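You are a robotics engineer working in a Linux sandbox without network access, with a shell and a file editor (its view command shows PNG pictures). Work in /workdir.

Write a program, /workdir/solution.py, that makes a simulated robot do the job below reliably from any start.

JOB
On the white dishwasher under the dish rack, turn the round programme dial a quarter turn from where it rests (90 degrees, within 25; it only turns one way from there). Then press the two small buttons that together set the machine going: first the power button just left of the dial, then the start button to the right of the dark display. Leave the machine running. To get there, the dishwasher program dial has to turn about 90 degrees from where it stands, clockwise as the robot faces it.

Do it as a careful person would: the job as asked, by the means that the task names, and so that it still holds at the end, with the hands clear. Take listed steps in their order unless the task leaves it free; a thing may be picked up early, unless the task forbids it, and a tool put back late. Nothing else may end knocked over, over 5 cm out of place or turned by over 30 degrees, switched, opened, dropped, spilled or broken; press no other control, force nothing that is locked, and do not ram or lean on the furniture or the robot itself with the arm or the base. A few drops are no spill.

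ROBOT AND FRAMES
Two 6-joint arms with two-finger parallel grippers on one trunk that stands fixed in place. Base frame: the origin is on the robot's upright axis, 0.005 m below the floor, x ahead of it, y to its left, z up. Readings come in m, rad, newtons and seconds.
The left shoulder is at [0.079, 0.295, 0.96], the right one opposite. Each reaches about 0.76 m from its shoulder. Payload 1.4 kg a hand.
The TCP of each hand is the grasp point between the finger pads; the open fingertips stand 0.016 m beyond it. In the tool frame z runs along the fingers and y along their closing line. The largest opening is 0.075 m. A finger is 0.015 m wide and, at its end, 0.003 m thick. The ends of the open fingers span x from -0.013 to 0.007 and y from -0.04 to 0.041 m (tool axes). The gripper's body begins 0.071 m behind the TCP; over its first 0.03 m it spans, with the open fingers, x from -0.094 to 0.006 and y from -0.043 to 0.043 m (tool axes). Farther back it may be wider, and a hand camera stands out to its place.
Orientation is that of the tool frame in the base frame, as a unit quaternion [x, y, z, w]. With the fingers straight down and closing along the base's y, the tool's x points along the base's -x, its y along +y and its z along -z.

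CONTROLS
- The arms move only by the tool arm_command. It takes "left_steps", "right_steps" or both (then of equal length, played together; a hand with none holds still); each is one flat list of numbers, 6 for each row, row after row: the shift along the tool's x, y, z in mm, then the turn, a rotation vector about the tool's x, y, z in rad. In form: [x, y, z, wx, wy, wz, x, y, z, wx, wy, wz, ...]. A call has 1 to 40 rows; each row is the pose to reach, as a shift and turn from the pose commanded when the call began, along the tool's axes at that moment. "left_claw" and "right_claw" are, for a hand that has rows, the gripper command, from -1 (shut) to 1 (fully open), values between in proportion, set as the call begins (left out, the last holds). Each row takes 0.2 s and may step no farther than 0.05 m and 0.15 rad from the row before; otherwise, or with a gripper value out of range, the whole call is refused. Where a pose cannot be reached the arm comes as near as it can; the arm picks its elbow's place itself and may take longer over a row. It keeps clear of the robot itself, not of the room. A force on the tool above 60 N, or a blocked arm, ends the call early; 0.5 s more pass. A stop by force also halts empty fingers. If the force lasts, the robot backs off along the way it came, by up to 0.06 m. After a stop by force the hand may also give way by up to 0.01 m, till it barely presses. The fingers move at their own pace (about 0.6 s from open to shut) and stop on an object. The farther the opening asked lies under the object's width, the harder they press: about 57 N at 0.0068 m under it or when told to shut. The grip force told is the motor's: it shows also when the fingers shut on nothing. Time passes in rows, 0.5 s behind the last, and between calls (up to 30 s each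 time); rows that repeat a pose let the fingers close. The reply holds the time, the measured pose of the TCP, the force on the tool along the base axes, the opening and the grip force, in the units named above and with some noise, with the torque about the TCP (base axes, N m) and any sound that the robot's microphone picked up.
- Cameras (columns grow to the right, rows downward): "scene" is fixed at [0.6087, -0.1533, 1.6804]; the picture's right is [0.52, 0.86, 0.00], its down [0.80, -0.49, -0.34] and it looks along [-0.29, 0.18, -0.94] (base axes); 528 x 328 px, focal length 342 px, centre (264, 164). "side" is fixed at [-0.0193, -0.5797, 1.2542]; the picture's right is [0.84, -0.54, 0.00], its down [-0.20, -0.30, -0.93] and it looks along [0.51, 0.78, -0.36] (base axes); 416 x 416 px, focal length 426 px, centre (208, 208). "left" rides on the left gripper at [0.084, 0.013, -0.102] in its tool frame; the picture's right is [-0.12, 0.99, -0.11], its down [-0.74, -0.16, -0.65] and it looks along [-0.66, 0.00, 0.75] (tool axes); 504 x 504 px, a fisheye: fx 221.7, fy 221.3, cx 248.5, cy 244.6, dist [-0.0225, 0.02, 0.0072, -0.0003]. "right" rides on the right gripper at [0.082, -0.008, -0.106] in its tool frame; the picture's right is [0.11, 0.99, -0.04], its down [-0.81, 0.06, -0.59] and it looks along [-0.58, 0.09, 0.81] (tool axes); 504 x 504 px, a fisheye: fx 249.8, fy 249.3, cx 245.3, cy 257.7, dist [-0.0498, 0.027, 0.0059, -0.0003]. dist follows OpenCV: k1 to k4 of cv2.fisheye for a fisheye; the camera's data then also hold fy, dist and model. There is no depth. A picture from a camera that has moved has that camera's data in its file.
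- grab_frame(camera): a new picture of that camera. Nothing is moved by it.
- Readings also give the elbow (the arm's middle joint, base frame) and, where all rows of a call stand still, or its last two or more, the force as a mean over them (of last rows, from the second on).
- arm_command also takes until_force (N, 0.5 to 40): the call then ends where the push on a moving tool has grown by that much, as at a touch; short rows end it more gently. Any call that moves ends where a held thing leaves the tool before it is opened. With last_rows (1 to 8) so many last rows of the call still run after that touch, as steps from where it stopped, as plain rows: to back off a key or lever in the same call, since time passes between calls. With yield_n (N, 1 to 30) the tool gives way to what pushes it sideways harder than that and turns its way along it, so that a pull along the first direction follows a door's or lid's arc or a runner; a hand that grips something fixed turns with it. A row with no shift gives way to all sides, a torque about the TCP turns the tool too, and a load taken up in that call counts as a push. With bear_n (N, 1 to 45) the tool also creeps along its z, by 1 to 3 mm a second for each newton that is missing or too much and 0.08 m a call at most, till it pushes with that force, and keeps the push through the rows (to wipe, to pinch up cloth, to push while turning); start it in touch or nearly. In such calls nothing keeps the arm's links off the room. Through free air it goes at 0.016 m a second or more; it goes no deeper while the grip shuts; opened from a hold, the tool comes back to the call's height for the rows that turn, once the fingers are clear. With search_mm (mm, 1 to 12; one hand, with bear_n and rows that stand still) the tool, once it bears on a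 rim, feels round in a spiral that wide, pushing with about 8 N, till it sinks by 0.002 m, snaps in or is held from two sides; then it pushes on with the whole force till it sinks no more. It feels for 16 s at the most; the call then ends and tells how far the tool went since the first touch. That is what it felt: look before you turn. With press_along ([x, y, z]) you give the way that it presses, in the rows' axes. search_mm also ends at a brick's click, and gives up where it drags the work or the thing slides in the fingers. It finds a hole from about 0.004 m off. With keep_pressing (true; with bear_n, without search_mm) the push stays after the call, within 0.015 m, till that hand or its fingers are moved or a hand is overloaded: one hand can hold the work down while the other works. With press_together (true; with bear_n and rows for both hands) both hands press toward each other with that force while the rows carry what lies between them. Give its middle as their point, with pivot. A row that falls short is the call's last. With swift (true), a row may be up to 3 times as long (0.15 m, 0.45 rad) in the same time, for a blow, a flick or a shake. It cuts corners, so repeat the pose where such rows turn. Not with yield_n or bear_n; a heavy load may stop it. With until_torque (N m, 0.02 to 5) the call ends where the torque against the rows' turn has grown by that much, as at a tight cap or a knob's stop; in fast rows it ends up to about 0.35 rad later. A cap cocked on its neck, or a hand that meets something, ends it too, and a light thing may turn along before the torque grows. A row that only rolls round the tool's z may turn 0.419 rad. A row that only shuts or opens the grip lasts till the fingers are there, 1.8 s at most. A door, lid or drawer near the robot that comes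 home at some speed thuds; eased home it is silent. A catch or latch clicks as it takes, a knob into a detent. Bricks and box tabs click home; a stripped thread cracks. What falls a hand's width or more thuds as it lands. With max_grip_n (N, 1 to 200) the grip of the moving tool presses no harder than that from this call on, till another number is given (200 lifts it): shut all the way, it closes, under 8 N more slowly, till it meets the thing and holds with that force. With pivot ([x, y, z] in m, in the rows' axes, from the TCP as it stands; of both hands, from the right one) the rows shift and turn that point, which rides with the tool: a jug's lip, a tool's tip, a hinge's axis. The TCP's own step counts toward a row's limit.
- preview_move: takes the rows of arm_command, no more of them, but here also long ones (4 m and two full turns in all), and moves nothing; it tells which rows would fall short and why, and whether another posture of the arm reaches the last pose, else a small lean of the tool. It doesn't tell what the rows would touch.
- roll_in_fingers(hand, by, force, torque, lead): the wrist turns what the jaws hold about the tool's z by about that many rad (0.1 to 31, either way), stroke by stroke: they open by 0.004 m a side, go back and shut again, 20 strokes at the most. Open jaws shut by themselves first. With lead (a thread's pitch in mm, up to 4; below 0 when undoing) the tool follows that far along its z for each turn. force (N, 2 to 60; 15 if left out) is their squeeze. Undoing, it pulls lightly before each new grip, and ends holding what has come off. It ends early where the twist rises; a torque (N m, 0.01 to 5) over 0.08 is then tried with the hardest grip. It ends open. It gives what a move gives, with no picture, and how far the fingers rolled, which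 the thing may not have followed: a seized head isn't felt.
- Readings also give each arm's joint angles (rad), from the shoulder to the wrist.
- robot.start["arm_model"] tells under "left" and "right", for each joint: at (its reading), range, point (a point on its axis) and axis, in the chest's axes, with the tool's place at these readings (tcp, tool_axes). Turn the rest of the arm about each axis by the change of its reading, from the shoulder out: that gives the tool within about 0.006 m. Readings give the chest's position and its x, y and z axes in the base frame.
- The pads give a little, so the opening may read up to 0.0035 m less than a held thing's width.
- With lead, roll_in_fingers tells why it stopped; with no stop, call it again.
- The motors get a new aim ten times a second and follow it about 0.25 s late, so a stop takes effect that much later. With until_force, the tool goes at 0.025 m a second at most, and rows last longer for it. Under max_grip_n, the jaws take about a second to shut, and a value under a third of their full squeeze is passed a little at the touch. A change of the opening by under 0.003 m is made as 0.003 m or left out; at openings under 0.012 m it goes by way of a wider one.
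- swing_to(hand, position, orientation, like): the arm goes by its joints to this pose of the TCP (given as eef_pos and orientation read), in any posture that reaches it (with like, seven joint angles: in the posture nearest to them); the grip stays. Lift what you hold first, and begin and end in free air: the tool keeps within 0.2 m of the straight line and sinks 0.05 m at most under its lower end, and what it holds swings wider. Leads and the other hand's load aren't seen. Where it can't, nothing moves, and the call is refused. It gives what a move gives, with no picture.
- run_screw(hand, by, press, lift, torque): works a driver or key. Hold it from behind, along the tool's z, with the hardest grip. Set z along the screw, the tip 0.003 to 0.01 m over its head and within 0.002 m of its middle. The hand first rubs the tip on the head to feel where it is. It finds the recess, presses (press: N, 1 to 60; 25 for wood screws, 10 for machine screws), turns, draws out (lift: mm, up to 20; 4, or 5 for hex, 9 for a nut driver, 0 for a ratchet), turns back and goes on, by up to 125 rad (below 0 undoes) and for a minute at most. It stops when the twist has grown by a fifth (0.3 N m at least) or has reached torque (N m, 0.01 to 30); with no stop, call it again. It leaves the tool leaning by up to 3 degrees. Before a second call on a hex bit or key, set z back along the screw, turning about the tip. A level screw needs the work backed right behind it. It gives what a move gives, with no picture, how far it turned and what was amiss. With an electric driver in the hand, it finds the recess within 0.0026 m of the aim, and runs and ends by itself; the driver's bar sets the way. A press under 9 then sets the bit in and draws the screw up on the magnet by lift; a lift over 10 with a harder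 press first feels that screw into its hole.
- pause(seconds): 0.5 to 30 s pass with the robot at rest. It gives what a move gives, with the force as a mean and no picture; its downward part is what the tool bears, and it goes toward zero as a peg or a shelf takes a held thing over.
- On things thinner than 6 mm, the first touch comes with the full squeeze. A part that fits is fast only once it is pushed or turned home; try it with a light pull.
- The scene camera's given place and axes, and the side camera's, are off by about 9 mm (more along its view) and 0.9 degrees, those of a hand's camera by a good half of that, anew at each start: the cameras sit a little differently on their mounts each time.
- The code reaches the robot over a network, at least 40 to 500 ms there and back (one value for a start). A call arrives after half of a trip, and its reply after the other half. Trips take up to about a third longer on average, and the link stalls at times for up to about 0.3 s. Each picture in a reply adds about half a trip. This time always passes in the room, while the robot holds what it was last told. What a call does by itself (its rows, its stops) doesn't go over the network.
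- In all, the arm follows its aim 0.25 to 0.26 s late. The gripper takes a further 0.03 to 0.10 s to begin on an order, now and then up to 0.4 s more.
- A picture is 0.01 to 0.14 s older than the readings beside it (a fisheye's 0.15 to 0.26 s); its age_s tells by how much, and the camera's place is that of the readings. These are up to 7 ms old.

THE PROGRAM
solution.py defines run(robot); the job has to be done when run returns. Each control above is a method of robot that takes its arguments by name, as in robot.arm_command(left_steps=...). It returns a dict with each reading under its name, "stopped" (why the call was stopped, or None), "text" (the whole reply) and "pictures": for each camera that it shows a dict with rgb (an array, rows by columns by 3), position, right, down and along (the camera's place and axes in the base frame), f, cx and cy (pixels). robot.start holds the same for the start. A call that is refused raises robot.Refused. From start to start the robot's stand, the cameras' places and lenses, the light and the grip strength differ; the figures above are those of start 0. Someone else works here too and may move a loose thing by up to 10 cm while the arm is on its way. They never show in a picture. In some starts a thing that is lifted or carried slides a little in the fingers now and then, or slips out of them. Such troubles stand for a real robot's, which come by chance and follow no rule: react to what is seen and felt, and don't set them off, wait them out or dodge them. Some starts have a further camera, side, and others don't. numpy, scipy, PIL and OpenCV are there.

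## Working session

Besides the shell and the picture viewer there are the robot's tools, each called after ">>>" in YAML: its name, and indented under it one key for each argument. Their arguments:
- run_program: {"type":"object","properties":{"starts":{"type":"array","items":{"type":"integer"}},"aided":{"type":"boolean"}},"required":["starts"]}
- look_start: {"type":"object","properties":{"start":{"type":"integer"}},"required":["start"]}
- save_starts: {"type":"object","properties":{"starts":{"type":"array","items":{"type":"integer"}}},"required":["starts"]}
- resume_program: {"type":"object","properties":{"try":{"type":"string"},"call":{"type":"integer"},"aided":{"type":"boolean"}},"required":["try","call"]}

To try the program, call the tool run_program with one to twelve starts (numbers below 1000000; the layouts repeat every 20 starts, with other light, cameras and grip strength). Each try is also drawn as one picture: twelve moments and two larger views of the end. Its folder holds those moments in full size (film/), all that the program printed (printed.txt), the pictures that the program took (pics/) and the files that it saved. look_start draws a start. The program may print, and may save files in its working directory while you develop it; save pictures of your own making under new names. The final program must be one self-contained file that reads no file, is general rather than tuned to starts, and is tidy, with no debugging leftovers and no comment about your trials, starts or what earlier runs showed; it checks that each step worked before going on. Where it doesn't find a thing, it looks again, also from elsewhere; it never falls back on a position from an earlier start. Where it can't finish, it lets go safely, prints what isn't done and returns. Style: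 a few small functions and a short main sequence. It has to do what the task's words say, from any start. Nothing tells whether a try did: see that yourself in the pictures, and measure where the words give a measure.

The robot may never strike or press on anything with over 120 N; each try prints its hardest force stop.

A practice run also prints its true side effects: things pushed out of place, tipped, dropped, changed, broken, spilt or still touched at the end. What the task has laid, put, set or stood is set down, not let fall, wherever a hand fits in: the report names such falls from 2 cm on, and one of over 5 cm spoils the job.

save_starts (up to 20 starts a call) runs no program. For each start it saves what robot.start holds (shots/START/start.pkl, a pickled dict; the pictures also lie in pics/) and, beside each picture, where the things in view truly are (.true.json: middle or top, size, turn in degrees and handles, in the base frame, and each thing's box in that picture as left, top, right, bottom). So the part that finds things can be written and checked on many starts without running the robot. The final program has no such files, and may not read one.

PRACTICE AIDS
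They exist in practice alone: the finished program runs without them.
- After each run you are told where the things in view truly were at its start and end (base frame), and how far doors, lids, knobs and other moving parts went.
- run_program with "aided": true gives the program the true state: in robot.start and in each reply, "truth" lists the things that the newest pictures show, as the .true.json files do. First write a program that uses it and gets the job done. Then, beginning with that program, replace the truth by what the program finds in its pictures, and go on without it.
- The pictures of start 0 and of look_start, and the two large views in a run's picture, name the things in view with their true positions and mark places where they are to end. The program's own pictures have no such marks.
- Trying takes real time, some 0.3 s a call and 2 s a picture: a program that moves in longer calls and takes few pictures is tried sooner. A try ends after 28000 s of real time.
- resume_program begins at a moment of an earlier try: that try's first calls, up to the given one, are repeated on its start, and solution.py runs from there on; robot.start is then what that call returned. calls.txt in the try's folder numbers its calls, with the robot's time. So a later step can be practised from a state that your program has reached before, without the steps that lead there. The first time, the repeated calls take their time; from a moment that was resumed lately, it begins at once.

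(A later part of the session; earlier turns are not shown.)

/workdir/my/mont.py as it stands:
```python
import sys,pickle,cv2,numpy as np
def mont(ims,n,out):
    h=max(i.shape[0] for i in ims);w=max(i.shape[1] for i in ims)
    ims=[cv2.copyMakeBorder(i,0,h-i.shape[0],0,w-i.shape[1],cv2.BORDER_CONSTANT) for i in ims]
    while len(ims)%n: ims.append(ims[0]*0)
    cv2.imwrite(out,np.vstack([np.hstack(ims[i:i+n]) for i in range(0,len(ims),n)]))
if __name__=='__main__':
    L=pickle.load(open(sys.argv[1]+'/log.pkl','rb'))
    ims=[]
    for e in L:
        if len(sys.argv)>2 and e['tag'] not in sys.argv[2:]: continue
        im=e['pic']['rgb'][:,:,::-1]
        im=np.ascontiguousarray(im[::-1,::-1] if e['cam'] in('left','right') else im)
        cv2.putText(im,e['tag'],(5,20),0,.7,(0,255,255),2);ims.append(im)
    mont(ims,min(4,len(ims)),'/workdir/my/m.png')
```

```bash
cd /workdir && cat runs/007_start1/trace.txt; python3 my/mont.py runs/007_start1 5 8 9 13 14 18 19 20
```

```text
  3.3 _run_code cmd [ -62.  -263.1  153.8] err [ 5.2 10.8 -7.9] at [0.245 0.311 1.092] F [-1.   1.1 -2.9] w 0.0749 j [1.62 1.53]   {'left hand out of reach, approached as far as the arm can': 'row 13 (row 13: joint 4 at its end (1 is at the shoulder); short by 0.013 m and 0.017 rad)'}
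  7.4 find_machine cmd [ 66.3  19.4 -92.6] err [-0.6  2.4  3.2] at [ 0.339 -0.038  0.893] F [-0.7  0.7  3.5] w 0.0749 j [ 2.77 -0.76]   
      look 1 True 1.0s at [ 56.   44.5 256.5] s 1.000 [1, 0, 0]
      == find_mount_error [-0.0041 -0.0008  0.0042]
 11.4 find_machine cmd [   3.1  -22.4 -132. ] err [ 1.3 -0.1  1.6] at [ 61.2  20.1 131.5] F [1.9 1.  4.1] w 0.0749 j [ 2.26 -0.75]   
      look 2 True 0.1s at [ 66.   22.5 140.8] s 1.000 [2, 1, 0]
      == find_mount_error [-0.0036 -0.0007  0.0043]
 14.1 find_machine cmd [-40.2 -21.8 -73.4] err [3.3 0.2 0.8] at [35.7  0.2 90.8] F [1.4 2.2 4. ] w 0.0749 j [ 1.9  -0.63]   
      look 3 True 0.1s at [37.1 -0.6 90.3] s 1.080 [3, 2, 0]
      == find_mount_error [-0.0038 -0.0014  0.0045]
 16.3 find_machine cmd [-14.9  -4.6 -31.2] err [-0.1  1.2 -1. ] at [21.6 -4.2 59. ] F [1.1 2.3 6. ] w 0.0749 j [ 1.71 -0.55]   
      look 4 True 0.1s at [22.3 -5.  58.8] s 1.083 [4, 3, 0]
      == find_mount_error [-0.0034 -0.0008  0.0041]
 18.3 turn_dial/read_dial cmd [-22.9   3.1   1.8] err [-1.5  1.4 -3.6] at [-1.5  1.1 56.1] F [ 1.1  3.2 -0.8] w 0.0749 j [ 1.74 -0.69]   
      look 5 True 0.1s at [-2.2 -0.4 55.2] s 1.084 [5, 4, 0]
      == pointer_angle 6.2482787221397
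 21.6 turn_dial/twist_dial/line_up cmd [-0.2 -1.4  4.8] err [ 0.8 -3.3  4.4] at [ 1.1 -4.  64.5] F [0.5 1.6 1.8] w 0.0749 j [ 1.7  -0.81]   
      look 6 True 0.1s at [ 2.3 -4.4 63.3] s 1.084 [6, 4, 0]
 24.3 turn_dial/twist_dial/line_up cmd [ -2.1   3.8 -21.3] err [-2.2  2.9  0.4] at [-1.9  2.6 42.3] F [1.8 2.9 7. ] w 0.0749 j [ 1.57 -0.75]   
      look 7 True 0.2s at [-4.2  2.9 42.2] s 1.084 [7, 4, 0]
 26.9 turn_dial/twist_dial/line_up cmd [  4.4  -3.5 -14.2] err [-2.  -0.2 -0.8] at [-1.8 -0.7 27.2] F [1.3 3.2 5.5] w 0.0749 j [ 1.49 -0.72]   
      look 8 True 0.1s at [-1.9 -0.9 27.2] s 1.084 [8, 4, 0]
 29.3 turn_dial/twist_dial cmd [  2.1   0.4 -18.2] err [-0.1  0.3  1.1] at [ 0.2 -0.3 10.1] F [1.7 2.5 7.5] w 0.0749 j [ 1.38 -0.66]   
 33.0 turn_dial/twist_dial cmd [0. 0. 0.] err [ 0.4 -0.6 -0.6] at [ 0.6 -0.9  9.5] F [-0.6  2.   1.7] w 0.0425 j [ 1.37 -0.65]   
 37.3 turn_dial/twist_dial cmd [0. 0. 0.] err [ 3.4 -1.1 -2.3] at [-1.2 -2.1  7.2] F [ 0.7  0.9 -0.6] w 0.0425 j [ 1.52 -0.75]   {'heard': 'click'}
 39.1 turn_dial/twist_dial cmd [0. 0. 0.] err [-1.1  0.7 -0.1] at [-2.2 -1.4  7.1] F [-0.4  1.  -0.6] w 0.0749 j [ 1.52 -0.75]   
 40.7 turn_dial/twist_dial/back_off cmd [ 0. 12. 35.] err [  1.9 -14.5   2. ] at [-0.3 -4.4 44.2] F [-0.5 -0.4 -0.9] w 0.0749 j [ 1.74 -0.84]   
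 43.6 turn_dial/read_dial cmd [-2.3  4.9 15.6] err [-0.3  1.3 -0.2] at [-0.2  1.1 59.5] F [1.1 0.3 0.7] w 0.0749 j [ 1.78 -0.7 ]   
      look 9 True 0.2s at [ 0.6  0.2 60.8] s 1.084 [9, 5, 0]
      == pointer_angle 1.5009831567151235
 45.8 press_until/press cmd [0. 0. 0.] err [-0.1  0.2  0.1] at [ 0.5  0.5 60.9] F [-0.8 -0.9 -2.2] w 0.0 j [ 1.78 -0.7 ]   
 47.4 press_until/press/line_up cmd [-64.9  -7.4   3.7] err [-1.  10.2  1.4] at [-65.7   4.2  65.7] F [1.9 2.6 7.5] w 0.0 j [ 1.74 -0.76]   
      look 10 True 0.2s at [-66.4   3.5  64.9] s 1.084 [10, 6, 0]
 50.2 press_until/press/line_up cmd [  1.8  -9.6 -22.6] err [-2.6  3.6 -0.8] at [-67.3  -2.3  41.6] F [1.6 1.6 4.2] w 0.0 j [ 1.61 -0.73]   
      look 11 True 0.1s at [-69.6  -1.3  41.4] s 1.084 [11, 7, 0]
 52.6 press_until/press/line_up cmd [  4.9  -4.8 -15.1] err [-0.3 -0.2  0.2] at [-65.   -6.3  26.5] F [0.8 2.2 4.8] w 0.0 j [ 1.54 -0.7 ]   
      look 12 True 0.2s at [-64.3  -7.8  26.8] s 1.084 [12, 7, 0]
 54.9 press_until/press/line_up cmd [ -0.4   1.7 -12.4] err [ 0.3  0.1 -0.3] at [-64.3  -6.1  14. ] F [0.5 2.4 6.9] w 0.0 j [ 1.45 -0.65]   
      look 13 True 0.1s at [-64.6  -5.5  13.9] s 1.084 [13, 7, 0]
 57.4 press_until/press cmd [ -0.1  -0.6 -17.1] err [-1.1  1.1 12.3] at [-65.7  -5.    9.2] F [-0.4  0.  -0.1] w 0.0 j [ 1.42 -0.63] 10.0 stopped in row 6 (right hand): the force on the tool changed by as much as was asked; the commanded pose now lies on the row's line, as far along as the tool got {'heard': 'click', 'stopped in row 6 (right hand)': "the force on the tool changed by as much as was asked; the commanded pose now lies on the row's line, as far along as the tool got"}
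 59.5 press_until/press/back_off cmd [ 0. 12. 60.] err [  1.8 -10.4   1.8] at [-64.   -3.8  71.1] F [-1.  -3.3 -4.7] w 0.0 j [ 1.77 -0.78]   
 62.6 press_until/display_is_lit cmd [229.9  41.7   9.9] err [-2.2 -0.4  1.3] at [166.1  37.8  82.4] F [ 0.5 -0.6 -1.1] w 0.0 j [ 1.96 -0.81]   
      look 14 True 0.2s at [165.6  40.3  86.4] s 1.084 [14, 7, 1]
      == lit_digits 0.2648
 64.6 press_until/press cmd [0. 0. 0.] err [ 0.7  0.2 -0.1] at [166.3  40.5  86.3] F [-0.1 -2.3 -2.1] w 0.0 j [ 1.96 -0.81]   
 66.8 press_until/press/line_up cmd [132.2 -47.5 -22.4] err [-2.5 11.4 -0.5] at [298.7   6.4  63.8] F [-1.5  2.1  4.3] w 0.0 j [ 1.74 -1.  ]   
      look 15 True 0.1s at [299.5   9.6  64. ] s 1.084 [14, 7, 2]
 69.7 press_until/press/line_up cmd [  1.7 -14.7 -21.7] err [ 3.   4.5 -0.7] at [304.1  -0.4  41.6] F [-1.2  1.5  5. ] w 0.0 j [ 1.6  -0.97]   
      look 16 True 0.1s at [306.8   0.5  41.3] s 1.084 [14, 7, 3]
 72.2 press_until/press/line_up cmd [ -5.7  -5.6 -14.9] err [ 2.4 -0.2 -0.1] at [303.5  -5.3  26.2] F [-1.9  2.4  6.5] w 0.0 j [ 1.51 -0.93]   
      look 17 True 0.2s at [305.6  -4.7  25.7] s 1.084 [14, 7, 3]
 74.5 press_until/press/line_up cmd [ -4.5  -0.4 -11.3] err [-1.  -1.3  0.7] at [300.2  -6.4  15. ] F [-1.   2.6  4.8] w 0.0 j [ 1.45 -0.9 ]   
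      look 18 True 0.1s at [299.9  -6.3  15.1] s 1.084 [14, 7, 3]
 77.7 press_until/press cmd [  1.3   1.2 -18.2] err [ 0.6 -0.5 10.7] at [301.7  -5.6   7.6] F [-1.  -0.1  2. ] w 0.0 j [ 1.4  -0.87] 11.206967082636027 stopped in row 8 (right hand): the force on the tool changed by as much as was asked; the commanded pose now lies on the row's line, as far along as the tool got {'heard': 'click', 'stopped in row 8 (right hand)': "the force on the tool changed by as much as was asked; the commanded pose now lies on the row's line, as far along as the tool got"}
 79.8 press_until/press/back_off cmd [ 0. 12. 60.] err [ -3.2 -11.8   0.3] at [298.5  -5.8  67.9] F [-0.5 -2.5 -4.5] w 0.0 j [ 1.76 -1.03]   
 82.1 press_until/display_counts_down cmd [-96.6  57.5  53.1] err [ 2.   5.8 -1.3] at [202.8  55.2 119.6] F [ 1.7 -1.6 -3.3] w 0.0 j [ 2.08 -0.78]   
      look 19 True 0.2s at [200.1  52.4 122.3] s 1.084 [15, 7, 4]
      == lit_digits 0.2451
      == lit_digits 0.2713
```

View /workdir/my/m.png

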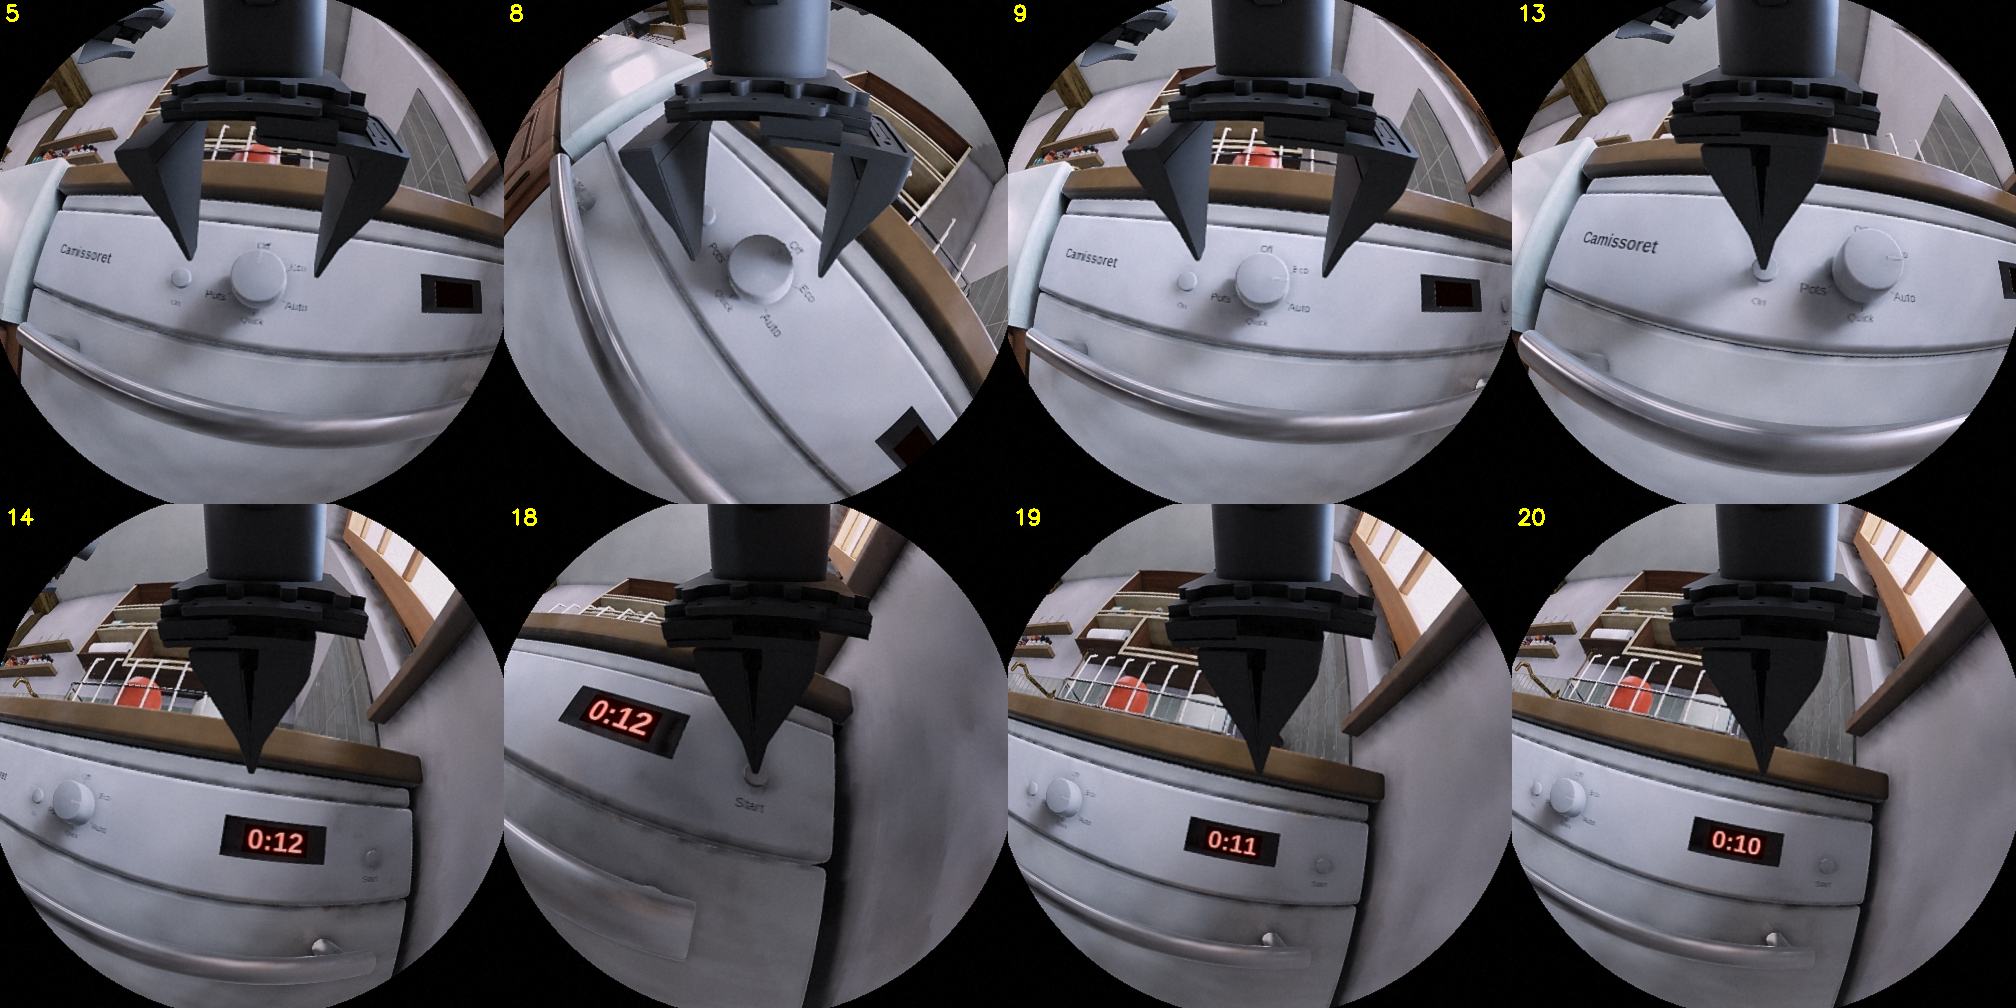

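>>> run_program:
  starts: [4,12,18,2,3,19,0]

```text
start 4: the program ran to its end; ended at 114 s after 71 calls; force stops 0; side effects: none; picture: runs/008_start4/film.png
truly, at the start (base frame, m): dishwasher program dial middle [0.578, 0.177, 0.744], turned to 0.0 degrees (shut 0.0, open 240.0); dishwasher power button middle [0.544, 0.225, 0.738], slid to -0.0 (shut 0.0, open 0.002); dishwasher start button middle [0.768, -0.01, 0.738], slid to -0.0 (shut 0.0, open 0.002); red cup middle [0.636, 0.281, 0.921], turned -136.0 degrees; water glass middle [0.639, 0.383, 0.933], turned -136.0 degrees; water glass middle [0.705, 0.446, 0.933], turned -136.0 degrees; dish rack middle [0.757, 0.351, 0.922], turned -136.0 degrees
truly, at the end (base frame, m): dishwasher program dial middle [0.578, 0.177, 0.744], turned to 88.8 degrees (shut 0.0, open 240.0); dishwasher power button middle [0.544, 0.225, 0.738], slid to -0.0 (shut 0.0, open 0.002); dishwasher start button middle [0.768, -0.01, 0.738], slid to -0.0 (shut 0.0, open 0.002); red cup middle [0.636, 0.281, 0.921], turned -136.0 degrees; dishwasher door middle [0.636, 0.18, 0.449], turned to -0.0 degrees (shut 0.0, open 88.0); dish rack middle [0.757, 0.351, 0.922], turned -136.0 degrees; water glass middle [0.639, 0.383, 0.933], turned -136.0 degrees
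truly, parts that move: dishwasher program dial turns from 0 (shut) to 240 (open) degrees: 0 at the start, 0 to 88.8 on the way, 88.8 at the end; dishwasher power button slides from 0 (shut) to 2 (open) mm: -0 at the start, -0 to 1.8 on the way, -0 at the end; dishwasher start button slides from 0 (shut) to 2 (open) mm: -0 at the start, -0 to 1.9 on the way, -0 at the end; dishwasher door turns from 0 (shut) to 88 (open) degrees: -0 at the start, -0 to -0 on the way, -0 at the end
moves 42 pics 29 failed looks 0 clicks [('twist_dial', 37.4), ('press', 71.0), ('press', 106.2)] maxF 15

start 12: the program ran to its end; ended at 111 s after 78 calls; force stops 0; side effects: none; picture: runs/008_start12/film.png
truly, at the start (base frame, m): dishwasher program dial middle [0.507, 0.241, 0.718], turned to 0.0 degrees (shut 0.0, open 240.0); dishwasher power button middle [0.469, 0.282, 0.713], slid to -0.0 (shut 0.0, open 0.002); red cup middle [0.549, 0.348, 0.89], turned -129.0 degrees; water glass middle [0.539, 0.447, 0.901], turned -129.0 degrees; water glass middle [0.594, 0.516, 0.901], turned -129.0 degrees; dish rack middle [0.657, 0.431, 0.891], turned -129.0 degrees
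truly, at the end (base frame, m): dishwasher program dial middle [0.507, 0.241, 0.718], turned to 97.4 degrees (shut 0.0, open 240.0); dishwasher power button middle [0.469, 0.282, 0.713], slid to -0.0 (shut 0.0, open 0.002); dishwasher start button middle [0.714, 0.085, 0.713], slid to -0.0 (shut 0.0, open 0.002); red cup middle [0.549, 0.348, 0.89], turned -129.0 degrees; water glass middle [0.539, 0.447, 0.901], turned -129.0 degrees; dishwasher door middle [0.563, 0.251, 0.432], turned to -0.0 degrees (shut 0.0, open 88.0); dish rack middle [0.657, 0.431, 0.891], turned -129.0 degrees
truly, parts that move: dishwasher program dial turns from 0 (shut) to 240 (open) degrees: 0 at the start, 0 to 97.4 on the way, 97.4 at the end; dishwasher power button slides from 0 (shut) to 2 (open) mm: -0 at the start, -0 to 1.2 on the way, -0 at the end; dishwasher door turns from 0 (shut) to 88 (open) degrees: -0 at the start, -0 to -0 on the way, -0 at the end; dishwasher start button slides from 0 (shut) to 2 (open) mm: -0 at the start, -0 to 0.7 on the way, -0 at the end
moves 42 pics 31 failed looks 0 clicks [('twist_dial', 33.2), ('press', 50.8), ('press', 104.6)] maxF 16

start 18: the program ran to its end; ended at 75 s after 54 calls; force stops 0; side effects: none; picture: runs/008_start18/film.png
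truly, at the start (base frame, m): dishwasher program dial middle [0.495, 0.247, 0.743], turned to 0.0 degrees (shut 0.0, open 240.0); dishwasher power button middle [0.455, 0.29, 0.737], slid to -0.0 (shut 0.0, open 0.002); dishwasher start button middle [0.712, 0.088, 0.737], slid to -0.0 (shut 0.0, open 0.002); red cup middle [0.538, 0.359, 0.921], turned -128.0 degrees; water glass middle [0.527, 0.462, 0.933], turned -128.0 degrees; dish rack middle [0.649, 0.447, 0.922], turned -128.0 degrees; water glass middle [0.583, 0.534, 0.933], turned -128.0 degrees
truly, at the end (base frame, m): dishwasher program dial middle [0.495, 0.247, 0.743], turned to 87.9 degrees (shut 0.0, open 240.0); dishwasher power button middle [0.455, 0.29, 0.737], slid to -0.0 (shut 0.0, open 0.002); dishwasher start button middle [0.712, 0.088, 0.737], slid to -0.0 (shut 0.0, open 0.002); red cup middle [0.538, 0.359, 0.921], turned -128.0 degrees; water glass middle [0.527, 0.462, 0.933], turned -128.0 degrees; dishwasher door middle [0.553, 0.259, 0.445], turned to -0.0 degrees (shut 0.0, open 88.0); dish rack middle [0.649, 0.447, 0.922], turned -128.0 degrees
truly, parts that move: dishwasher program dial turns from 0 (shut) to 240 (open) degrees: 0 at the start, 0 to 87.9 on the way, 87.9 at the end; dishwasher power button slides from 0 (shut) to 2 (open) mm: -0 at the start, -0 to 1.6 on the way, -0 at the end; dishwasher start button slides from 0 (shut) to 2 (open) mm: -0 at the start, -0 to -0 on the way, -0 at the end; dishwasher door turns from 0 (shut) to 88 (open) degrees: -0 at the start, -0 to -0 on the way, -0 at the end
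moves 31 pics 22 failed looks 0 clicks [('twist_dial', 33.0), ('press', 49.9), ('press', 66.4)] maxF 11

start 2: the program ran to its end; ended at 76 s after 54 calls; force stops 0; side effects: none; picture: runs/008_start2/film.png
truly, at the start (base frame, m): dishwasher program dial middle [0.543, 0.092, 0.728], turned to 0.0 degrees (shut 0.0, open 240.0); dishwasher power button middle [0.513, 0.139, 0.722], slid to -0.0 (shut 0.0, open 0.002); red cup middle [0.605, 0.189, 0.9], turned -140.0 degrees; water glass middle [0.614, 0.288, 0.911], turned -140.0 degrees; water glass middle [0.681, 0.345, 0.911], turned -140.0 degrees; dish rack middle [0.727, 0.251, 0.9], turned -140.0 degrees
truly, at the end (base frame, m): dishwasher program dial middle [0.543, 0.092, 0.728], turned to 88.4 degrees (shut 0.0, open 240.0); dishwasher power button middle [0.513, 0.139, 0.722], slid to -0.0 (shut 0.0, open 0.002); dishwasher start button middle [0.717, -0.1, 0.722], slid to -0.0 (shut 0.0, open 0.002); red cup middle [0.605, 0.189, 0.9], turned -140.0 degrees; dishwasher door middle [0.6, 0.092, 0.441], turned to -0.0 degrees (shut 0.0, open 88.0); dish rack middle [0.727, 0.251, 0.9], turned -140.0 degrees; water glass middle [0.614, 0.288, 0.911], turned -140.0 degrees
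truly, parts that move: dishwasher program dial turns from 0 (shut) to 240 (open) degrees: 0 at the start, 0 to 88.4 on the way, 88.4 at the end; dishwasher power button slides from 0 (shut) to 2 (open) mm: -0 at the start, -0 to 1.9 on the way, -0 at the end; dishwasher start button slides from 0 (shut) to 2 (open) mm: -0 at the start, -0 to 1.9 on the way, -0 at the end; dishwasher door turns from 0 (shut) to 88 (open) degrees: -0 at the start, -0 to -0 on the way, -0 at the end
moves 31 pics 22 failed looks 0 clicks [('twist_dial', 32.2), ('press', 50.5), ('press', 67.0)] maxF 6

start 3: the program ran to its end; ended at 76 s after 54 calls; force stops 0; side effects: none; picture: runs/008_start3/film.png
truly, at the start (base frame, m): dishwasher program dial middle [0.535, 0.066, 0.741], turned to 0.0 degrees (shut 0.0, open 240.0); dishwasher power button middle [0.507, 0.116, 0.736], slid to -0.0 (shut 0.0, open 0.002); water glass middle [0.617, 0.268, 0.931], turned -142.0 degrees; washing-up liquid middle [0.611, 0.763, 0.931], turned -72.0 degrees; water glass middle [0.689, 0.324, 0.931], turned -142.0 degrees; cold tap lever middle [0.564, 0.842, 0.926], turned to 0.0 degrees (shut 0.0, open 90.0); soda crystals jar middle [0.747, 0.598, 0.962], turned -43.0 degrees; red cup middle [0.604, 0.165, 0.919], turned -142.0 degrees; water glass middle [0.76, 0.38, 0.931], turned -142.0 degrees
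truly, at the end (base frame, m): dishwasher program dial middle [0.535, 0.066, 0.741], turned to 88.8 degrees (shut 0.0, open 240.0); dishwasher power button middle [0.507, 0.116, 0.736], slid to -0.0 (shut 0.0, open 0.002); dishwasher start button middle [0.709, -0.14, 0.736], slid to -0.0 (shut 0.0, open 0.002); red cup middle [0.604, 0.165, 0.919], turned -142.0 degrees; dishwasher door middle [0.594, 0.063, 0.444], turned to -0.0 degrees (shut 0.0, open 88.0); water glass middle [0.617, 0.268, 0.931], turned -142.0 degrees; dish rack middle [0.733, 0.226, 0.92], turned -142.0 degrees
truly, parts that move: dishwasher program dial turns from 0 (shut) to 240 (open) degrees: 0 at the start, 0 to 88.8 on the way, 88.8 at the end; dishwasher power button slides from 0 (shut) to 2 (open) mm: -0 at the start, -0 to 1.9 on the way, -0 at the end; cold tap lever turns from 0 (shut) to 90 (open) degrees: 0 at the start, 0 to 0 on the way, 0 at the end; dishwasher start button slides from 0 (shut) to 2 (open) mm: -0 at the start, -0 to 1.9 on the way, -0 at the end; dishwasher door turns from 0 (shut) to 88 (open) degrees: -0 at the start, -0 to -0 on the way, -0 at the end
moves 31 pics 22 failed looks 0 clicks [('twist_dial', 31.2), ('press', 48.3), ('press', 67.1)] maxF 9

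start 19: the program ran to its end; ended at 86 s after 52 calls; force stops 0; side effects: none; picture: runs/008_start19/film.png
truly, at the start (base frame, m): dishwasher program dial middle [0.509, 0.116, 0.753], turned to 0.0 degrees (shut 0.0, open 240.0); dishwasher power button middle [0.479, 0.166, 0.747], slid to -0.0 (shut 0.0, open 0.002); dishwasher start button middle [0.686, -0.085, 0.747], slid to -0.0 (shut 0.0, open 0.002); red cup middle [0.574, 0.215, 0.93], turned -141.0 degrees; water glass middle [0.585, 0.318, 0.942], turned -141.0 degrees; dish rack middle [0.701, 0.277, 0.931], turned -141.0 degrees; water glass middle [0.656, 0.375, 0.942], turned -141.0 degrees
truly, at the end (base frame, m): dishwasher program dial middle [0.509, 0.116, 0.753], turned to 78.6 degrees (shut 0.0, open 240.0); dishwasher power button middle [0.479, 0.166, 0.747], slid to -0.0 (shut 0.0, open 0.002); dishwasher start button middle [0.686, -0.085, 0.747], slid to -0.0 (shut 0.0, open 0.002); red cup middle [0.574, 0.215, 0.93], turned -141.0 degrees; water glass middle [0.585, 0.318, 0.942], turned -141.0 degrees; dishwasher door middle [0.568, 0.115, 0.457], turned to -0.0 degrees (shut 0.0, open 88.0); dish rack middle [0.701, 0.277, 0.931], turned -141.0 degrees
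truly, parts that move: dishwasher program dial turns from 0 (shut) to 240 (open) degrees: 0 at the start, 0 to 78.6 on the way, 78.6 at the end; dishwasher power button slides from 0 (shut) to 2 (open) mm: -0 at the start, -0 to 1.9 on the way, -0 at the end; dishwasher start button slides from 0 (shut) to 2 (open) mm: -0 at the start, -0 to 1.9 on the way, -0 at the end; dishwasher door turns from 0 (shut) to 88 (open) degrees: -0 at the start, -0 to -0 on the way, -0 at the end
moves 31 pics 21 failed looks 0 clicks [('twist_dial', 33.7), ('press', 53.1), ('press', 78.9)] maxF 6

start 0: the program ran to its end; ended at 87 s after 52 calls; force stops 0; side effects: none; picture: runs/008_start0/film.png
truly, at the start (base frame, m): dishwasher program dial middle [0.477, 0.145, 0.842], turned to 0.0 degrees (shut 0.0, open 240.0); dishwasher power button middle [0.444, 0.201, 0.835], slid to -0.0 (shut 0.0, open 0.002); dishwasher start button middle [0.676, -0.082, 0.835], slid to -0.0 (shut 0.0, open 0.002); red cup middle [0.551, 0.257, 1.042], turned -141.0 degrees; water glass middle [0.564, 0.372, 1.055], turned -141.0 degrees; dish rack middle [0.694, 0.326, 1.042], turned -141.0 degrees; water glass middle [0.643, 0.437, 1.055], turned -141.0 degrees
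truly, at the end (base frame, m): dishwasher program dial middle [0.477, 0.145, 0.842], turned to 90.9 degrees (shut 0.0, open 240.0); dishwasher power button middle [0.444, 0.201, 0.835], slid to -0.0 (shut 0.0, open 0.002); dishwasher start button middle [0.676, -0.082, 0.835], slid to -0.0 (shut 0.0, open 0.002); red cup middle [0.551, 0.257, 1.042], turned -141.0 degrees; water glass middle [0.564, 0.372, 1.055], turned -141.0 degrees; water glass middle [0.643, 0.437, 1.055], turned -141.0 degrees
truly, parts that move: dishwasher program dial turns from 0 (shut) to 240 (open) degrees: 0 at the start, 0 to 90.9 on the way, 90.9 at the end; dishwasher power button slides from 0 (shut) to 2 (open) mm: -0 at the start, -0 to 2.2 on the way, -0 at the end; dishwasher start button slides from 0 (shut) to 2 (open) mm: -0 at the start, -0 to 2.2 on the way, -0 at the end; dishwasher door turns from 0 (shut) to 88 (open) degrees: -0 at the start, -0 to -0 on the way, -0 at the end
moves 31 pics 21 failed looks 0 clicks [('twist_dial', 36.8), ('press', 59.0), ('press', 78.9)] maxF 16
```

```bash
cd /workdir && cat > my/tr.sh <<'EOF'
#!/bin/bash
sed -E "s/stopped in row ([0-9]+) \(right hand\): the force on the tool changed[^{]*/UF\1 /; s/'stopped in row[^\"]*\"[^\"]*\"//; s/hand out of reach, approached as far as the arm can/OOR/; s/\(1 is at the shoulder\)//; s/turn_dial\///; s/press_until\///; s/ +/ /g" $1/trace.txt
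EOF
chmod +x my/tr.sh; my/tr.sh runs/008_start18 | tail -22; echo; my/tr.sh runs/008_start12 | tail -50
```

```text
 look 13 True 0.2s at [-55.4 -3.7 13.6] s 0.976 [13, 5, 0]
 49.9 press cmd [ -2.7 -0.8 -17.2] err [ 1.5 0.2 11.7] at [-56.7 -4.3 8.1] F [0.2 0.1 1.4] w 0.0 j [ 1.15 -0.76] 12.764136799625382 UF6 {'heard': 'click', }
 51.8 press/back_off cmd [ 0. 12. 60.] err [ 1.2 -12.4 3. ] at [-55.5 -5.1 71.2] F [-0.1 -4.1 -5.2] w 0.0 j [ 1.58 -0.99] 
 54.4 display_is_lit cmd [204.5 39.4 9.6] err [-2.7 -0.1 2.4] at [148.8 34.3 83.3] F [-0.8 -0.7 3.2] w 0.0 j [ 1.66 -0.95] 
 look 14 True 0.2s at [146.3 40.3 88.8] s 0.976 [14, 5, 1]
 == lit_digits 0.3026
 55.7 press cmd [0. 0. 0.] err [0.3 0.2 0. ] at [146.6 40.5 88.8] F [-0.4 -2.4 1.1] w 0.0 j [ 1.66 -0.95] 
 57.8 press/line_up cmd [122.3 -46.8 -25.5] err [ 0.7 20.3 -7.5] at [272.6 16.1 56.3] F [-2.9 4.1 5.9] w 0.0 j [ 1.18 -0.93] 
 look 15 True 0.2s at [275.2 21.8 53.5] s 0.976 [14, 5, 2]
 60.2 press/line_up cmd [ -3.1 -26.5 -11.6] err [2.8 0. 1.7] at [275. -4.6 43.7] F [-0.3 1.7 3.6] w 0.0 j [ 1.03 -0.9 ] 
 look 16 True 0.2s at [279.5 -4.7 44.6] s 0.976 [14, 5, 3]
 62.4 press/line_up cmd [ -7.5 -0.1 -18.7] err [ 1. -0.7 -0.1] at [273.1 -5.5 25.8] F [-1.3 4.6 5.8] w 0.0 j [ 0.86 -0.81] 
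 look 17 True 0.2s at [273.7 -5.6 25.5] s 0.976 [14, 5, 3]
 64.2 press/line_up cmd [ -1.7 0.8 -11.6] err [ 0.2 -0.2 0.1] at [272.3 -4.9 14. ] F [-2.4 5. 9.3] w 0.0 j [ 0.73 -0.73] 
 look 18 True 0.2s at [272.3 -5. 13.8] s 0.976 [14, 5, 3]
 66.4 press cmd [ -0.2 0.2 -17.3] err [ 1.7 -1.4 13.2] at [273.8 -6. 9.6] F [ 2. -3.2 -5.1] w 0.0 j [ 0.65 -0.7 ] 10.0 UF6 {'heard': 'click', }
 68.2 press/back_off cmd [ 0. 12. 60.] err [ -3.9 -12.3 2.1] at [269.9 -6.8 71.7] F [ 2.5 -5.7 -5.9] w 0.0 j [ 1.27 -1.02] 
 70.3 display_counts_down cmd [-87.6 53.7 49.3] err [ 2. 5.8 -0.7] at [182.7 50.3 120.2] F [ 1.3 -3.3 -3.5] w 0.0 j [ 1.81 -0.96] 
 look 19 True 0.2s at [176.4 47. 122.5] s 0.976 [15, 5, 4]
 == lit_digits 0.2707
 == lit_digits 0.2538
 == lit_digits 0.298

 42.5 press/line_up cmd [-57.1 -8.2 8.7] err [ 0.9 17.9 -8.4] at [-55.9 13.6 55.3] F [ 0.4 2. -0.1] w 0.0 j [ 1.49 -1.02] 
 look 10 True 0.3s at [-56.8 9.6 57.9] s 0.945 [10, 5, 0]
 44.8 press/line_up cmd [ 0.1 -14.3 -16.1] err [-0.4 -0.2 3.2] at [-57.1 -4.9 44.9] F [0.9 1.6 1. ] w 0.0 j [ 1.37 -0.98] 
 look 11 True 0.3s at [-58.4 -5.8 44.5] s 0.945 [11, 5, 0]
 47.0 press/line_up cmd [ 1.7 1. -18.8] err [-0.5 -0.1 -0.3] at [-57.2 -4.8 25.5] F [1.1 3.7 5.5] w 0.0 j [ 1.24 -0.9 ] 
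 look 12 True 0.2s at [-60.1 -4.4 25.2] s 0.945 [12, 5, 0]
 48.9 press/line_up cmd [ 3.4 -0.3 -11.5] err [-0.4 -0.2 -0.6] at [-57.1 -5. 13.2] F [1. 2.9 5.8] w 0.0 j [ 1.14 -0.84] 
 look 13 True 0.2s at [-57.6 -4.3 13.3] s 0.945 [13, 5, 0]
 50.8 press cmd [ 0.9 -0.4 -17. ] err [-0.8 1.4 13.4] at [-57.5 -3.4 9.7] F [-0.3 0.5 1.1] w 0.0 j [ 1.12 -0.83] 10.252822205465813 UF5 {'heard': 'click', }
 52.7 press/back_off cmd [-0. 12. 60.] err [ -0.3 -12.9 5.1] at [-57.8 -4.7 74.9] F [ 0.4 -3.5 -3.3] w 0.0 j [ 1.57 -1.07] 
 55.3 display_is_lit cmd [202. 38.2 5.9] err [-1.6 0.1 2.2] at [145.1 33.5 83.2] F [-0.4 -2.9 -0.3] w 0.0 j [ 1.55 -0.92] 
 look 14 True 0.7s at [147.2 48.4 72. ] s 0.945 [14, 5, 1]
 == lit_digits 0.3162
 57.3 press cmd [0. 0. 0.] err [ 0.1 -0.1 -0.1] at [147.3 48.2 72. ] F [ 0.7 -3. -0.4] w 0.0 j [ 1.55 -0.92] 
 59.1 press/line_up cmd [111.9 -54.2 -9.1] err [ 1.9 21.5 -8.1] at [264.8 17.1 55.6] F [-2.8 5.7 6.3] w 0.0 j [ 1.09 -0.89] 
 look 15 True 2.7s at [265.8 28.8 44. ] s 0.945 [14, 5, 2]
 64.3 press/line_up cmd [ -2.8 -33.8 -2.2] err [ 0.8 0. -1.4] at [263.9 -5. 40.4] F [-2.4 5. 6.3] w 0.0 j [ 0.95 -0.87] 
 look 16 True 0.2s at [267.4 -6.3 40.6] s 0.945 [14, 5, 3]
 66.3 press/line_up cmd [ -4.4 1.4 -14.8] err [ 3.4 -0.2 1.6] at [266.4 -5.2 27.4] F [-2.8 4.7 7.4] w 0.0 j [ 0.82 -0.8 ] 
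 look 17 True 0.2s at [268.1 -5.2 28.8] s 0.945 [14, 5, 3]
 68.4 press/line_up cmd [ -5.1 0.3 -15. ] err [ 0.3 -0.1 0.3] at [263.4 -5.1 14.1] F [-2.1 5.1 6.4] w 0.0 j [ 0.64 -0.7 ] 
 look 18 True 0.2s at [262.3 -5.2 15.2] s 0.945 [14, 5, 3]
 70.9 press cmd [ 0.8 0.2 -18.9] err [-0.5 -3.5 11.9] at [262.5 -8.4 8.2] F [ 1.4 -3.7 -3.8] w 0.0 j [ 0.46 -0.62] 10.0 UF7 {}
 72.8 press cmd [ 0.5 3.5 -13.9] err [ 0.6 -1.5 10. ] at [263.7 -6.8 4.3] F [-0.9 1.2 2.5] w 0.0 j [ 0.3 -0.5] 28.163005226100065 {'right OOR': 'row 6 (row 6: the arm is stretched; short by 0.003 m and 0.0 rad)'}
 74.0 press cmd [ -0.6 1.8 -12.5] err [-0.8 -2.1 12.1] at [262.2 -7.1 3.9] F [-0.4 1.6 1.9] w 0.0 j [ 0.28 -0.48] 31.819707985175864 {'right OOR': 'row 3 (row 3: the arm is stretched; short by 0.003 m and 0.0 rad)'}
 75.9 press/back_off cmd [-0. 12. 60.] err [ -5.3 -10.7 0.5] at [256.9 -5.9 64.3] F [ 2.8 -7.3 -8.2] w 0.0 j [ 1.17 -0.97] 
 77.9 display_counts_down cmd [-79.8 50.8 56.9] err [4.1 3.7 0.7] at [179.2 46.6 121.6] F [ 0.5 -2.7 -3.6] w 0.0 j [ 1.79 -1.02] 
 look 19 True 0.2s at [181.2 37.8 129.5] s 0.945 [15, 5, 4]
 == lit_digits 0.3058
 == lit_digits 0.3103
 == lit_digits 0.3071
 == lit_digits 0.3065
 == lit_digits 0.3088
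 == lit_digits 0.3098
 91.5 press cmd [0. 0. 0.] err [0. 0. 0.] at [181.2 37.8 129.5] F [ 1.2 -3.9 -3.7] w 0.0 j [ 1.79 -1.02] 
 93.4 press/line_up cmd [ 80.1 -43.7 -66. ] err [-1.1 19. -6.2] at [262. 15.5 57.5] F [-3.4 4.6 5.4] w 0.0 j [ 1.14 -0.92] 
 look 25 True 0.2s at [255. 23.2 47. ] s 0.945 [15, 5, 5]
 95.9 press/line_up cmd [ 8.2 -27.2 -5.2] err [ 0.3 -1.4 0.5] at [263.6 -5.6 42.4] F [-2.5 4.8 6.1] w 0.0 j [ 0.97 -0.87] 
 look 26 True 0.2s at [266.4 -5.6 41.7] s 0.945 [15, 5, 6]
 97.9 press/line_up cmd [ -3.2 1.6 -16. ] err [2.5 0.2 0.7] at [265.7 -4. 26.4] F [-3.7 6.8 10.9] w 0.0 j [ 0.82 -0.78] 
 look 27 True 0.2s at [267.4 -4.3 28.7] s 0.945 [15, 5, 6]
100.0 press/line_up cmd [ -4.2 0.2 -14.9] err [0.8 0.2 0.3] at [264. -3.9 14.1] F [-1.4 3.9 4.5] w 0.0 j [ 0.64 -0.68] 
 look 28 True 0.2s at [262.9 -3.7 15. ] s 0.945 [15, 5, 6]
101.5 press cmd [ 0.4 -0.4 -18.7] err [-0. -3.4 18.9] at [263.2 -7.4 15.2] F [ 1.2 -2.7 -3.9] w 0.0 j [ 0.62 -0.67] 11.550560499602383 UF3 {}
104.6 press cmd [ 0. 3.4 -20.9] err [5.7 9.8 7.3] at [269.1 6. 1.6] F [0.1 1.1 0.1] w 0.0 j [ 0.28 -0.49] 27.874433441676363 {'right OOR': 'row 12 (row 12: the arm is stretched; short by 0.004 m and 0.0 rad)', 'heard': 'click'}
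106.4 press/back_off cmd [-0. 12. 60.] err [ -9.3 -19.2 3.4] at [259.6 -1.8 65. ] F [ 1.8 -5.1 -4.1] w 0.0 j [ 1.18 -0.95] 
108.5 display_counts_down cmd [-82.6 46.6 56.2] err [3.6 1.9 0.2] at [178.6 44.7 121.1] F [ 0.7 -3. -3.5] w 0.0 j [ 1.78 -1.02] 
 look 29 True 0.3s at [180.9 36.6 128. ] s 0.945 [16, 5, 7]
 == lit_digits 0.2976
 == lit_digits 0.3291
```

```bash
cd /workdir && my/tr.sh runs/008_start4 | tail -52; echo;  my/tr.sh runs/008_start19 | sed -n 14,32p
```

```text
 41.0 twist_dial/back_off cmd [ 0. 12. 35.] err [-9.4 -7.6 0.5] at [-2.4 -8.2 49. ] F [ 0.5 -4.3 -5.2] w 0.0746 j [ 1.36 -0.88] 
 43.8 read_dial cmd [0.1 8.8 7.9] err [-1.4 0.7 -0.7] at [-1.7 0.5 56.3] F [ 0.1 -3.2 -4.2] w 0.0746 j [ 1.51 -0.83] 
 look 9 True 0.3s at [-0. 0.2 57.8] s 0.964 [9, 4, 0]
 == pointer_angle 1.53588974175501
 46.6 press cmd [0. 0. 0.] err [ 0.1 -0. -0.1] at [ 0. 0.2 57.7] F [ 0.7 -3.3 -2.8] w 0.0 j [ 1.51 -0.83] 
 48.3 press/line_up cmd [-57.6 -5.6 6.4] err [ 1.1 20.6 -8.7] at [-56.7 16.9 55.1] F [ 1.1 2.5 -1. ] w 0.0 j [ 1.54 -0.99] 
 look 10 True 0.2s at [-56.9 14.3 56.9] s 0.964 [10, 5, 0]
 51.1 press/line_up cmd [ -0.8 -18.5 -15. ] err [-0.4 -4.7 4.1] at [-58.1 -8.9 46. ] F [-0.2 4.1 4.6] w 0.0 j [ 1.43 -0.97] 
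 look 11 True 0.2s at [-58.4 -9.5 44.8] s 0.964 [11, 5, 0]
 53.6 press/line_up cmd [ 0.7 5.4 -18.9] err [-0.2 0.2 0.5] at [-57.9 -3.9 26.3] F [1.8 3.9 4.8] w 0.0 j [ 1.31 -0.89] 
 look 12 True 0.2s at [-59.9 -2.7 26.7] s 0.964 [12, 5, 0]
 56.1 press/line_up cmd [ 2.1 -1.5 -12.8] err [-1.2 0.1 -0.6] at [-58.9 -4.1 13.2] F [0.4 3.6 5.7] w 0.0 j [ 1.21 -0.83] 
 look 13 True 0.2s at [-60.7 -3.7 13.3] s 0.964 [13, 5, 0]
 58.6 press/line_up/back_off cmd [ 0. 12. 50.] err [ 0.9 -14.6 4.1] at [-59.9 -6.8 67.5] F [-0.2 -3.3 -3.6] w 0.0 j [ 1.56 -1.01] 
 59.9 press/line_up cmd [ 2.2 2.6 -3.7] err [-1. -2. 3.2] at [-58.8 -6.2 67.1] F [-1. -2.6 0.6] w 0.0 j [ 1.56 -1. ] 
 look 14 True 0.2s at [-56. -9.3 67.6] s 0.964 [14, 5, 0]
 63.0 press/line_up cmd [ -1.7 5.1 -25.8] err [ 1.5 17.6 -6.3] at [-56.2 13.9 35.5] F [0.8 3.3 4.6] w 0.0 j [ 1.41 -0.9 ] 
 look 15 True 0.2s at [-58.6 17.1 36.1] s 0.964 [15, 6, 0]
 65.8 press/line_up cmd [ 0.8 -21.3 -10.2] err [-1. 0.5 -0.3] at [-58.8 -3.7 25.5] F [0.7 2.8 5.9] w 0.0 j [ 1.29 -0.88] 
 look 16 True 0.3s at [-59.5 -4.2 24.4] s 0.964 [16, 6, 0]
 68.3 press/line_up cmd [ 1.7 0. -10.5] err [-0.6 0.8 -0.2] at [-58.3 -3.4 13.7] F [-0.3 3.2 6. ] w 0.0 j [ 1.22 -0.83] 
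 look 17 True 0.2s at [-58.3 -2.6 13.4] s 0.964 [17, 6, 0]
 71.0 press cmd [ 0.5 -1.6 -17.1] err [-0.7 0.7 11.8] at [-58.5 -3.4 8.2] F [-0.2 -0.4 1.2] w 0.0 j [ 1.17 -0.8 ] 10.036046620604612 UF6 {'heard': 'click', }
 73.0 press/back_off cmd [ 0. 12. 60.] err [ 0.6 -12.8 4.7] at [-57.9 -4.6 72.9] F [-0.2 -3.9 -4.2] w 0.0 j [ 1.6 -1.04] 
 75.9 display_is_lit cmd [204.9 38.6 7.9] err [-2.6 2. 2. ] at [147. 36. 82.9] F [-1.1 -1.8 0.5] w 0.0 j [ 1.6 -0.92] 
 look 18 True 0.2s at [147.1 42.2 76.3] s 0.964 [18, 6, 1]
 == lit_digits 0.3346
 77.8 press cmd [0. 0. 0.] err [0. 0. 0.] at [147.1 42.2 76.3] F [-0.5 -1.6 0.9] w 0.0 j [ 1.6 -0.92] 
 80.0 press/line_up cmd [116.9 -47.4 -13.3] err [ 1.1 19.4 -7.1] at [268.6 16.2 56.7] F [-2.8 4.4 5.8] w 0.0 j [ 1.16 -0.92] 
 look 19 True 0.2s at [268.2 26. 45.8] s 0.964 [18, 6, 2]
 83.2 press/line_up cmd [ -0.6 -29.8 -4. ] err [ 0.3 -1.5 0.8] at [268. -5.3 42.6] F [-3.1 4.1 6.3] w 0.0 j [ 1.04 -0.92] 
 look 20 True 0.2s at [270.1 -6.5 42.5] s 0.964 [18, 6, 3]
 85.7 press/line_up cmd [ -2.4 2.7 -16.6] err [5. 0.4 0.8] at [272.8 -3.4 26.7] F [-2.9 3.5 6.8] w 0.0 j [ 0.9 -0.83] 
 look 21 True 0.2s at [275.2 -2.8 28.7] s 0.964 [18, 6, 4]
 88.3 press/line_up cmd [ -7.5 -1. -14.9] err [-1.2 0.1 0.5] at [266.4 -3.7 14.3] F [-2. 4.9 8.6] w 0.0 j [ 0.77 -0.76] 
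 look 22 True 0.2s at [264.3 -5. 16.6] s 0.964 [18, 6, 4]
 90.9 press/line_up/back_off cmd [ 0. 12. 50.] err [ -4.4 -19. 3.1] at [259.9 -12.5 69.8] F [ 1.7 -3.7 -4.6] w 0.0 j [ 1.24 -1. ] 
 92.1 press/line_up cmd [ 7.7 8.6 -6. ] err [-2.2 -4. 3.1] at [265.3 -7.8 66.9] F [-1.8 -1.6 0.8] w 0.0 j [ 1.22 -0.97] 
 look 23 True 0.2s at [265.6 -10. 63.8] s 0.964 [18, 6, 5]
 94.8 press/line_up cmd [ 2.1 6.2 -22. ] err [ 7.2 22.7 -6.1] at [274.9 19.4 35.7] F [-2.2 4.3 7.1] w 0.0 j [ 1.05 -0.86] 
 look 24 True 0.2s at [275.4 23.3 36.6] s 0.964 [18, 6, 6]
 98.1 press/line_up cmd [ -7.7 -27.1 -10.8] err [-0. 1.8 -0.6] at [267.6 -2. 25.2] F [-3. 4.7 7.4] w 0.0 j [ 0.89 -0.82] 
 look 25 True 0.2s at [268.8 -3.8 25.8] s 0.964 [18, 6, 6]
100.5 press/line_up cmd [ -1.2 0. -11.9] err [-1. -0.5 0.6] at [266.7 -4.3 14.5] F [-3. 4.8 7. ] w 0.0 j [ 0.76 -0.75] 
 look 26 True 0.2s at [265.1 -4.7 16.1] s 0.964 [18, 6, 6]
103.7 press cmd [ 2.6 0.9 -19.8] err [-0.4 -3.7 12.7] at [267.4 -7.4 9.1] F [ 1. -1.5 -3.2] w 0.0 j [ 0.62 -0.69] 10.0 UF9 {}
106.2 press cmd [ 0.2 3.7 -14.7] err [ 1.9 -0.5 7.8] at [269.6 -4.3 2.2] F [ 0.7 -1.7 -1.5] w 0.0 j [ 0.48 -0.61] 28.204138040878057 UF8 {'heard': 'click', }
108.2 press/back_off cmd [ 0. 12. 60.] err [ -5.2 -12.9 3.4] at [264.3 -5.5 65.5] F [ 1.3 -5.5 -6.1] w 0.0 j [ 1.22 -0.99] 
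110.5 display_counts_down cmd [-83.7 51.7 55.7] err [2.3 4.1 0.3] at [180.9 47.9 121.3] F [ 0.9 -2.2 -2.1] w 0.0 j [ 1.81 -0.98] 
 look 27 True 0.2s at [182.6 40.4 126.9] s 0.964 [19, 6, 7]
 == lit_digits 0.3139
 == lit_digits 0.3454

 16.3 read_dial cmd [-19. -0.1 -0.2] err [-0.5 1. -1.8] at [-0.6 0.7 54.8] F [ 0.6 2.4 -0.4] w 0.0749 j [ 2. -1.14] 
 look 5 True 0.2s at [-0.5 -2. 54.3] s 0.948 [5, 1, 0]
 == pointer_angle 6.2482787221397
 19.4 twist_dial/line_up cmd [-2.4 0.4 5.7] err [ 1.3 -4.1 1.9] at [ 1.2 -4.8 61.9] F [1.3 1.5 1. ] w 0.0749 j [ 1.91 -1.25] 
 look 6 True 0.2s at [ 4. -6.4 58. ] s 0.948 [6, 1, 0]
 21.5 twist_dial/line_up cmd [ -4.1 5.9 -16. ] err [-0.2 3.1 -0.8] at [-0.3 2.8 41.1] F [0.6 2.7 1.8] w 0.0749 j [ 1.84 -1.2 ] 
 look 7 True 0.2s at [-0.3 3.4 40.8] s 0.948 [7, 1, 0]
 23.5 twist_dial/line_up cmd [ 0.2 -3.9 -12.8] err [-1.2 0.3 0.6] at [-1.2 -0.2 28.6] F [0.2 1. 1.2] w 0.0749 j [ 1.77 -1.16] 
 look 8 True 0.2s at [-2.6 -0. 28.8] s 0.948 [8, 1, 0]
 25.7 twist_dial cmd [ 2.5 -0.4 -19.8] err [-3. 0.5 -0.3] at [-3.1 0. 8.7] F [1.5 3.2 3.5] w 0.0749 j [ 1.66 -1.1 ] 
 29.6 twist_dial cmd [0. 0. 0.] err [ 3.2 -0.8 0.1] at [ 0.2 -0.7 8.8] F [0.9 2.5 4.5] w 0.0374 j [ 1.66 -1.1 ] 
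 33.7 twist_dial cmd [0. 0. 0.] err [ 6.5 -2.5 -3.7] at [ 2. -3.6 5.1] F [-0.9 -0.9 -3.9] w 0.0367 j [ 1.77 -1.12] {'heard': 'click'}
 35.5 twist_dial cmd [0. 0. 0.] err [-5.4 1.2 1.7] at [-3.9 -2.3 6.9] F [0.1 1.4 0.4] w 0.0745 j [ 1.77 -1.12] 
 37.0 twist_dial/back_off cmd [ 0. 12. 35.] err [ -0.6 -12.3 4. ] at [-4.5 -2.9 45.9] F [-1. -3.4 -1.7] w 0.0745 j [ 1.96 -1.23] 
 39.9 read_dial cmd [ 1.8 3.5 10.8] err [ 0.2 1.7 -0.3] at [-0.1 1.5 56.4] F [ 0.5 -3.9 -2.2] w 0.0745 j [ 2.03 -1.13] 
 look 9 True 0.2s at [-1.8 1.7 60.3] s 0.948 [9, 2, 0]
 == pointer_angle 1.361356816555577
 41.9 press cmd [0. 0. 0.] err [0.4 0.2 0. ] at [-1.4 1.8 60.4] F [ 1.1 -4.3 -2.2] w 0.0 j [ 2.03 -1.13] 
 43.4 press/line_up cmd [-54.3 -6. 3.6] err [ 0. 6.7 -0.3] at [-56. 3.6 63.4] F [2. 2.3 1.4] w 0.0 j [ 2. -1.23] 
```

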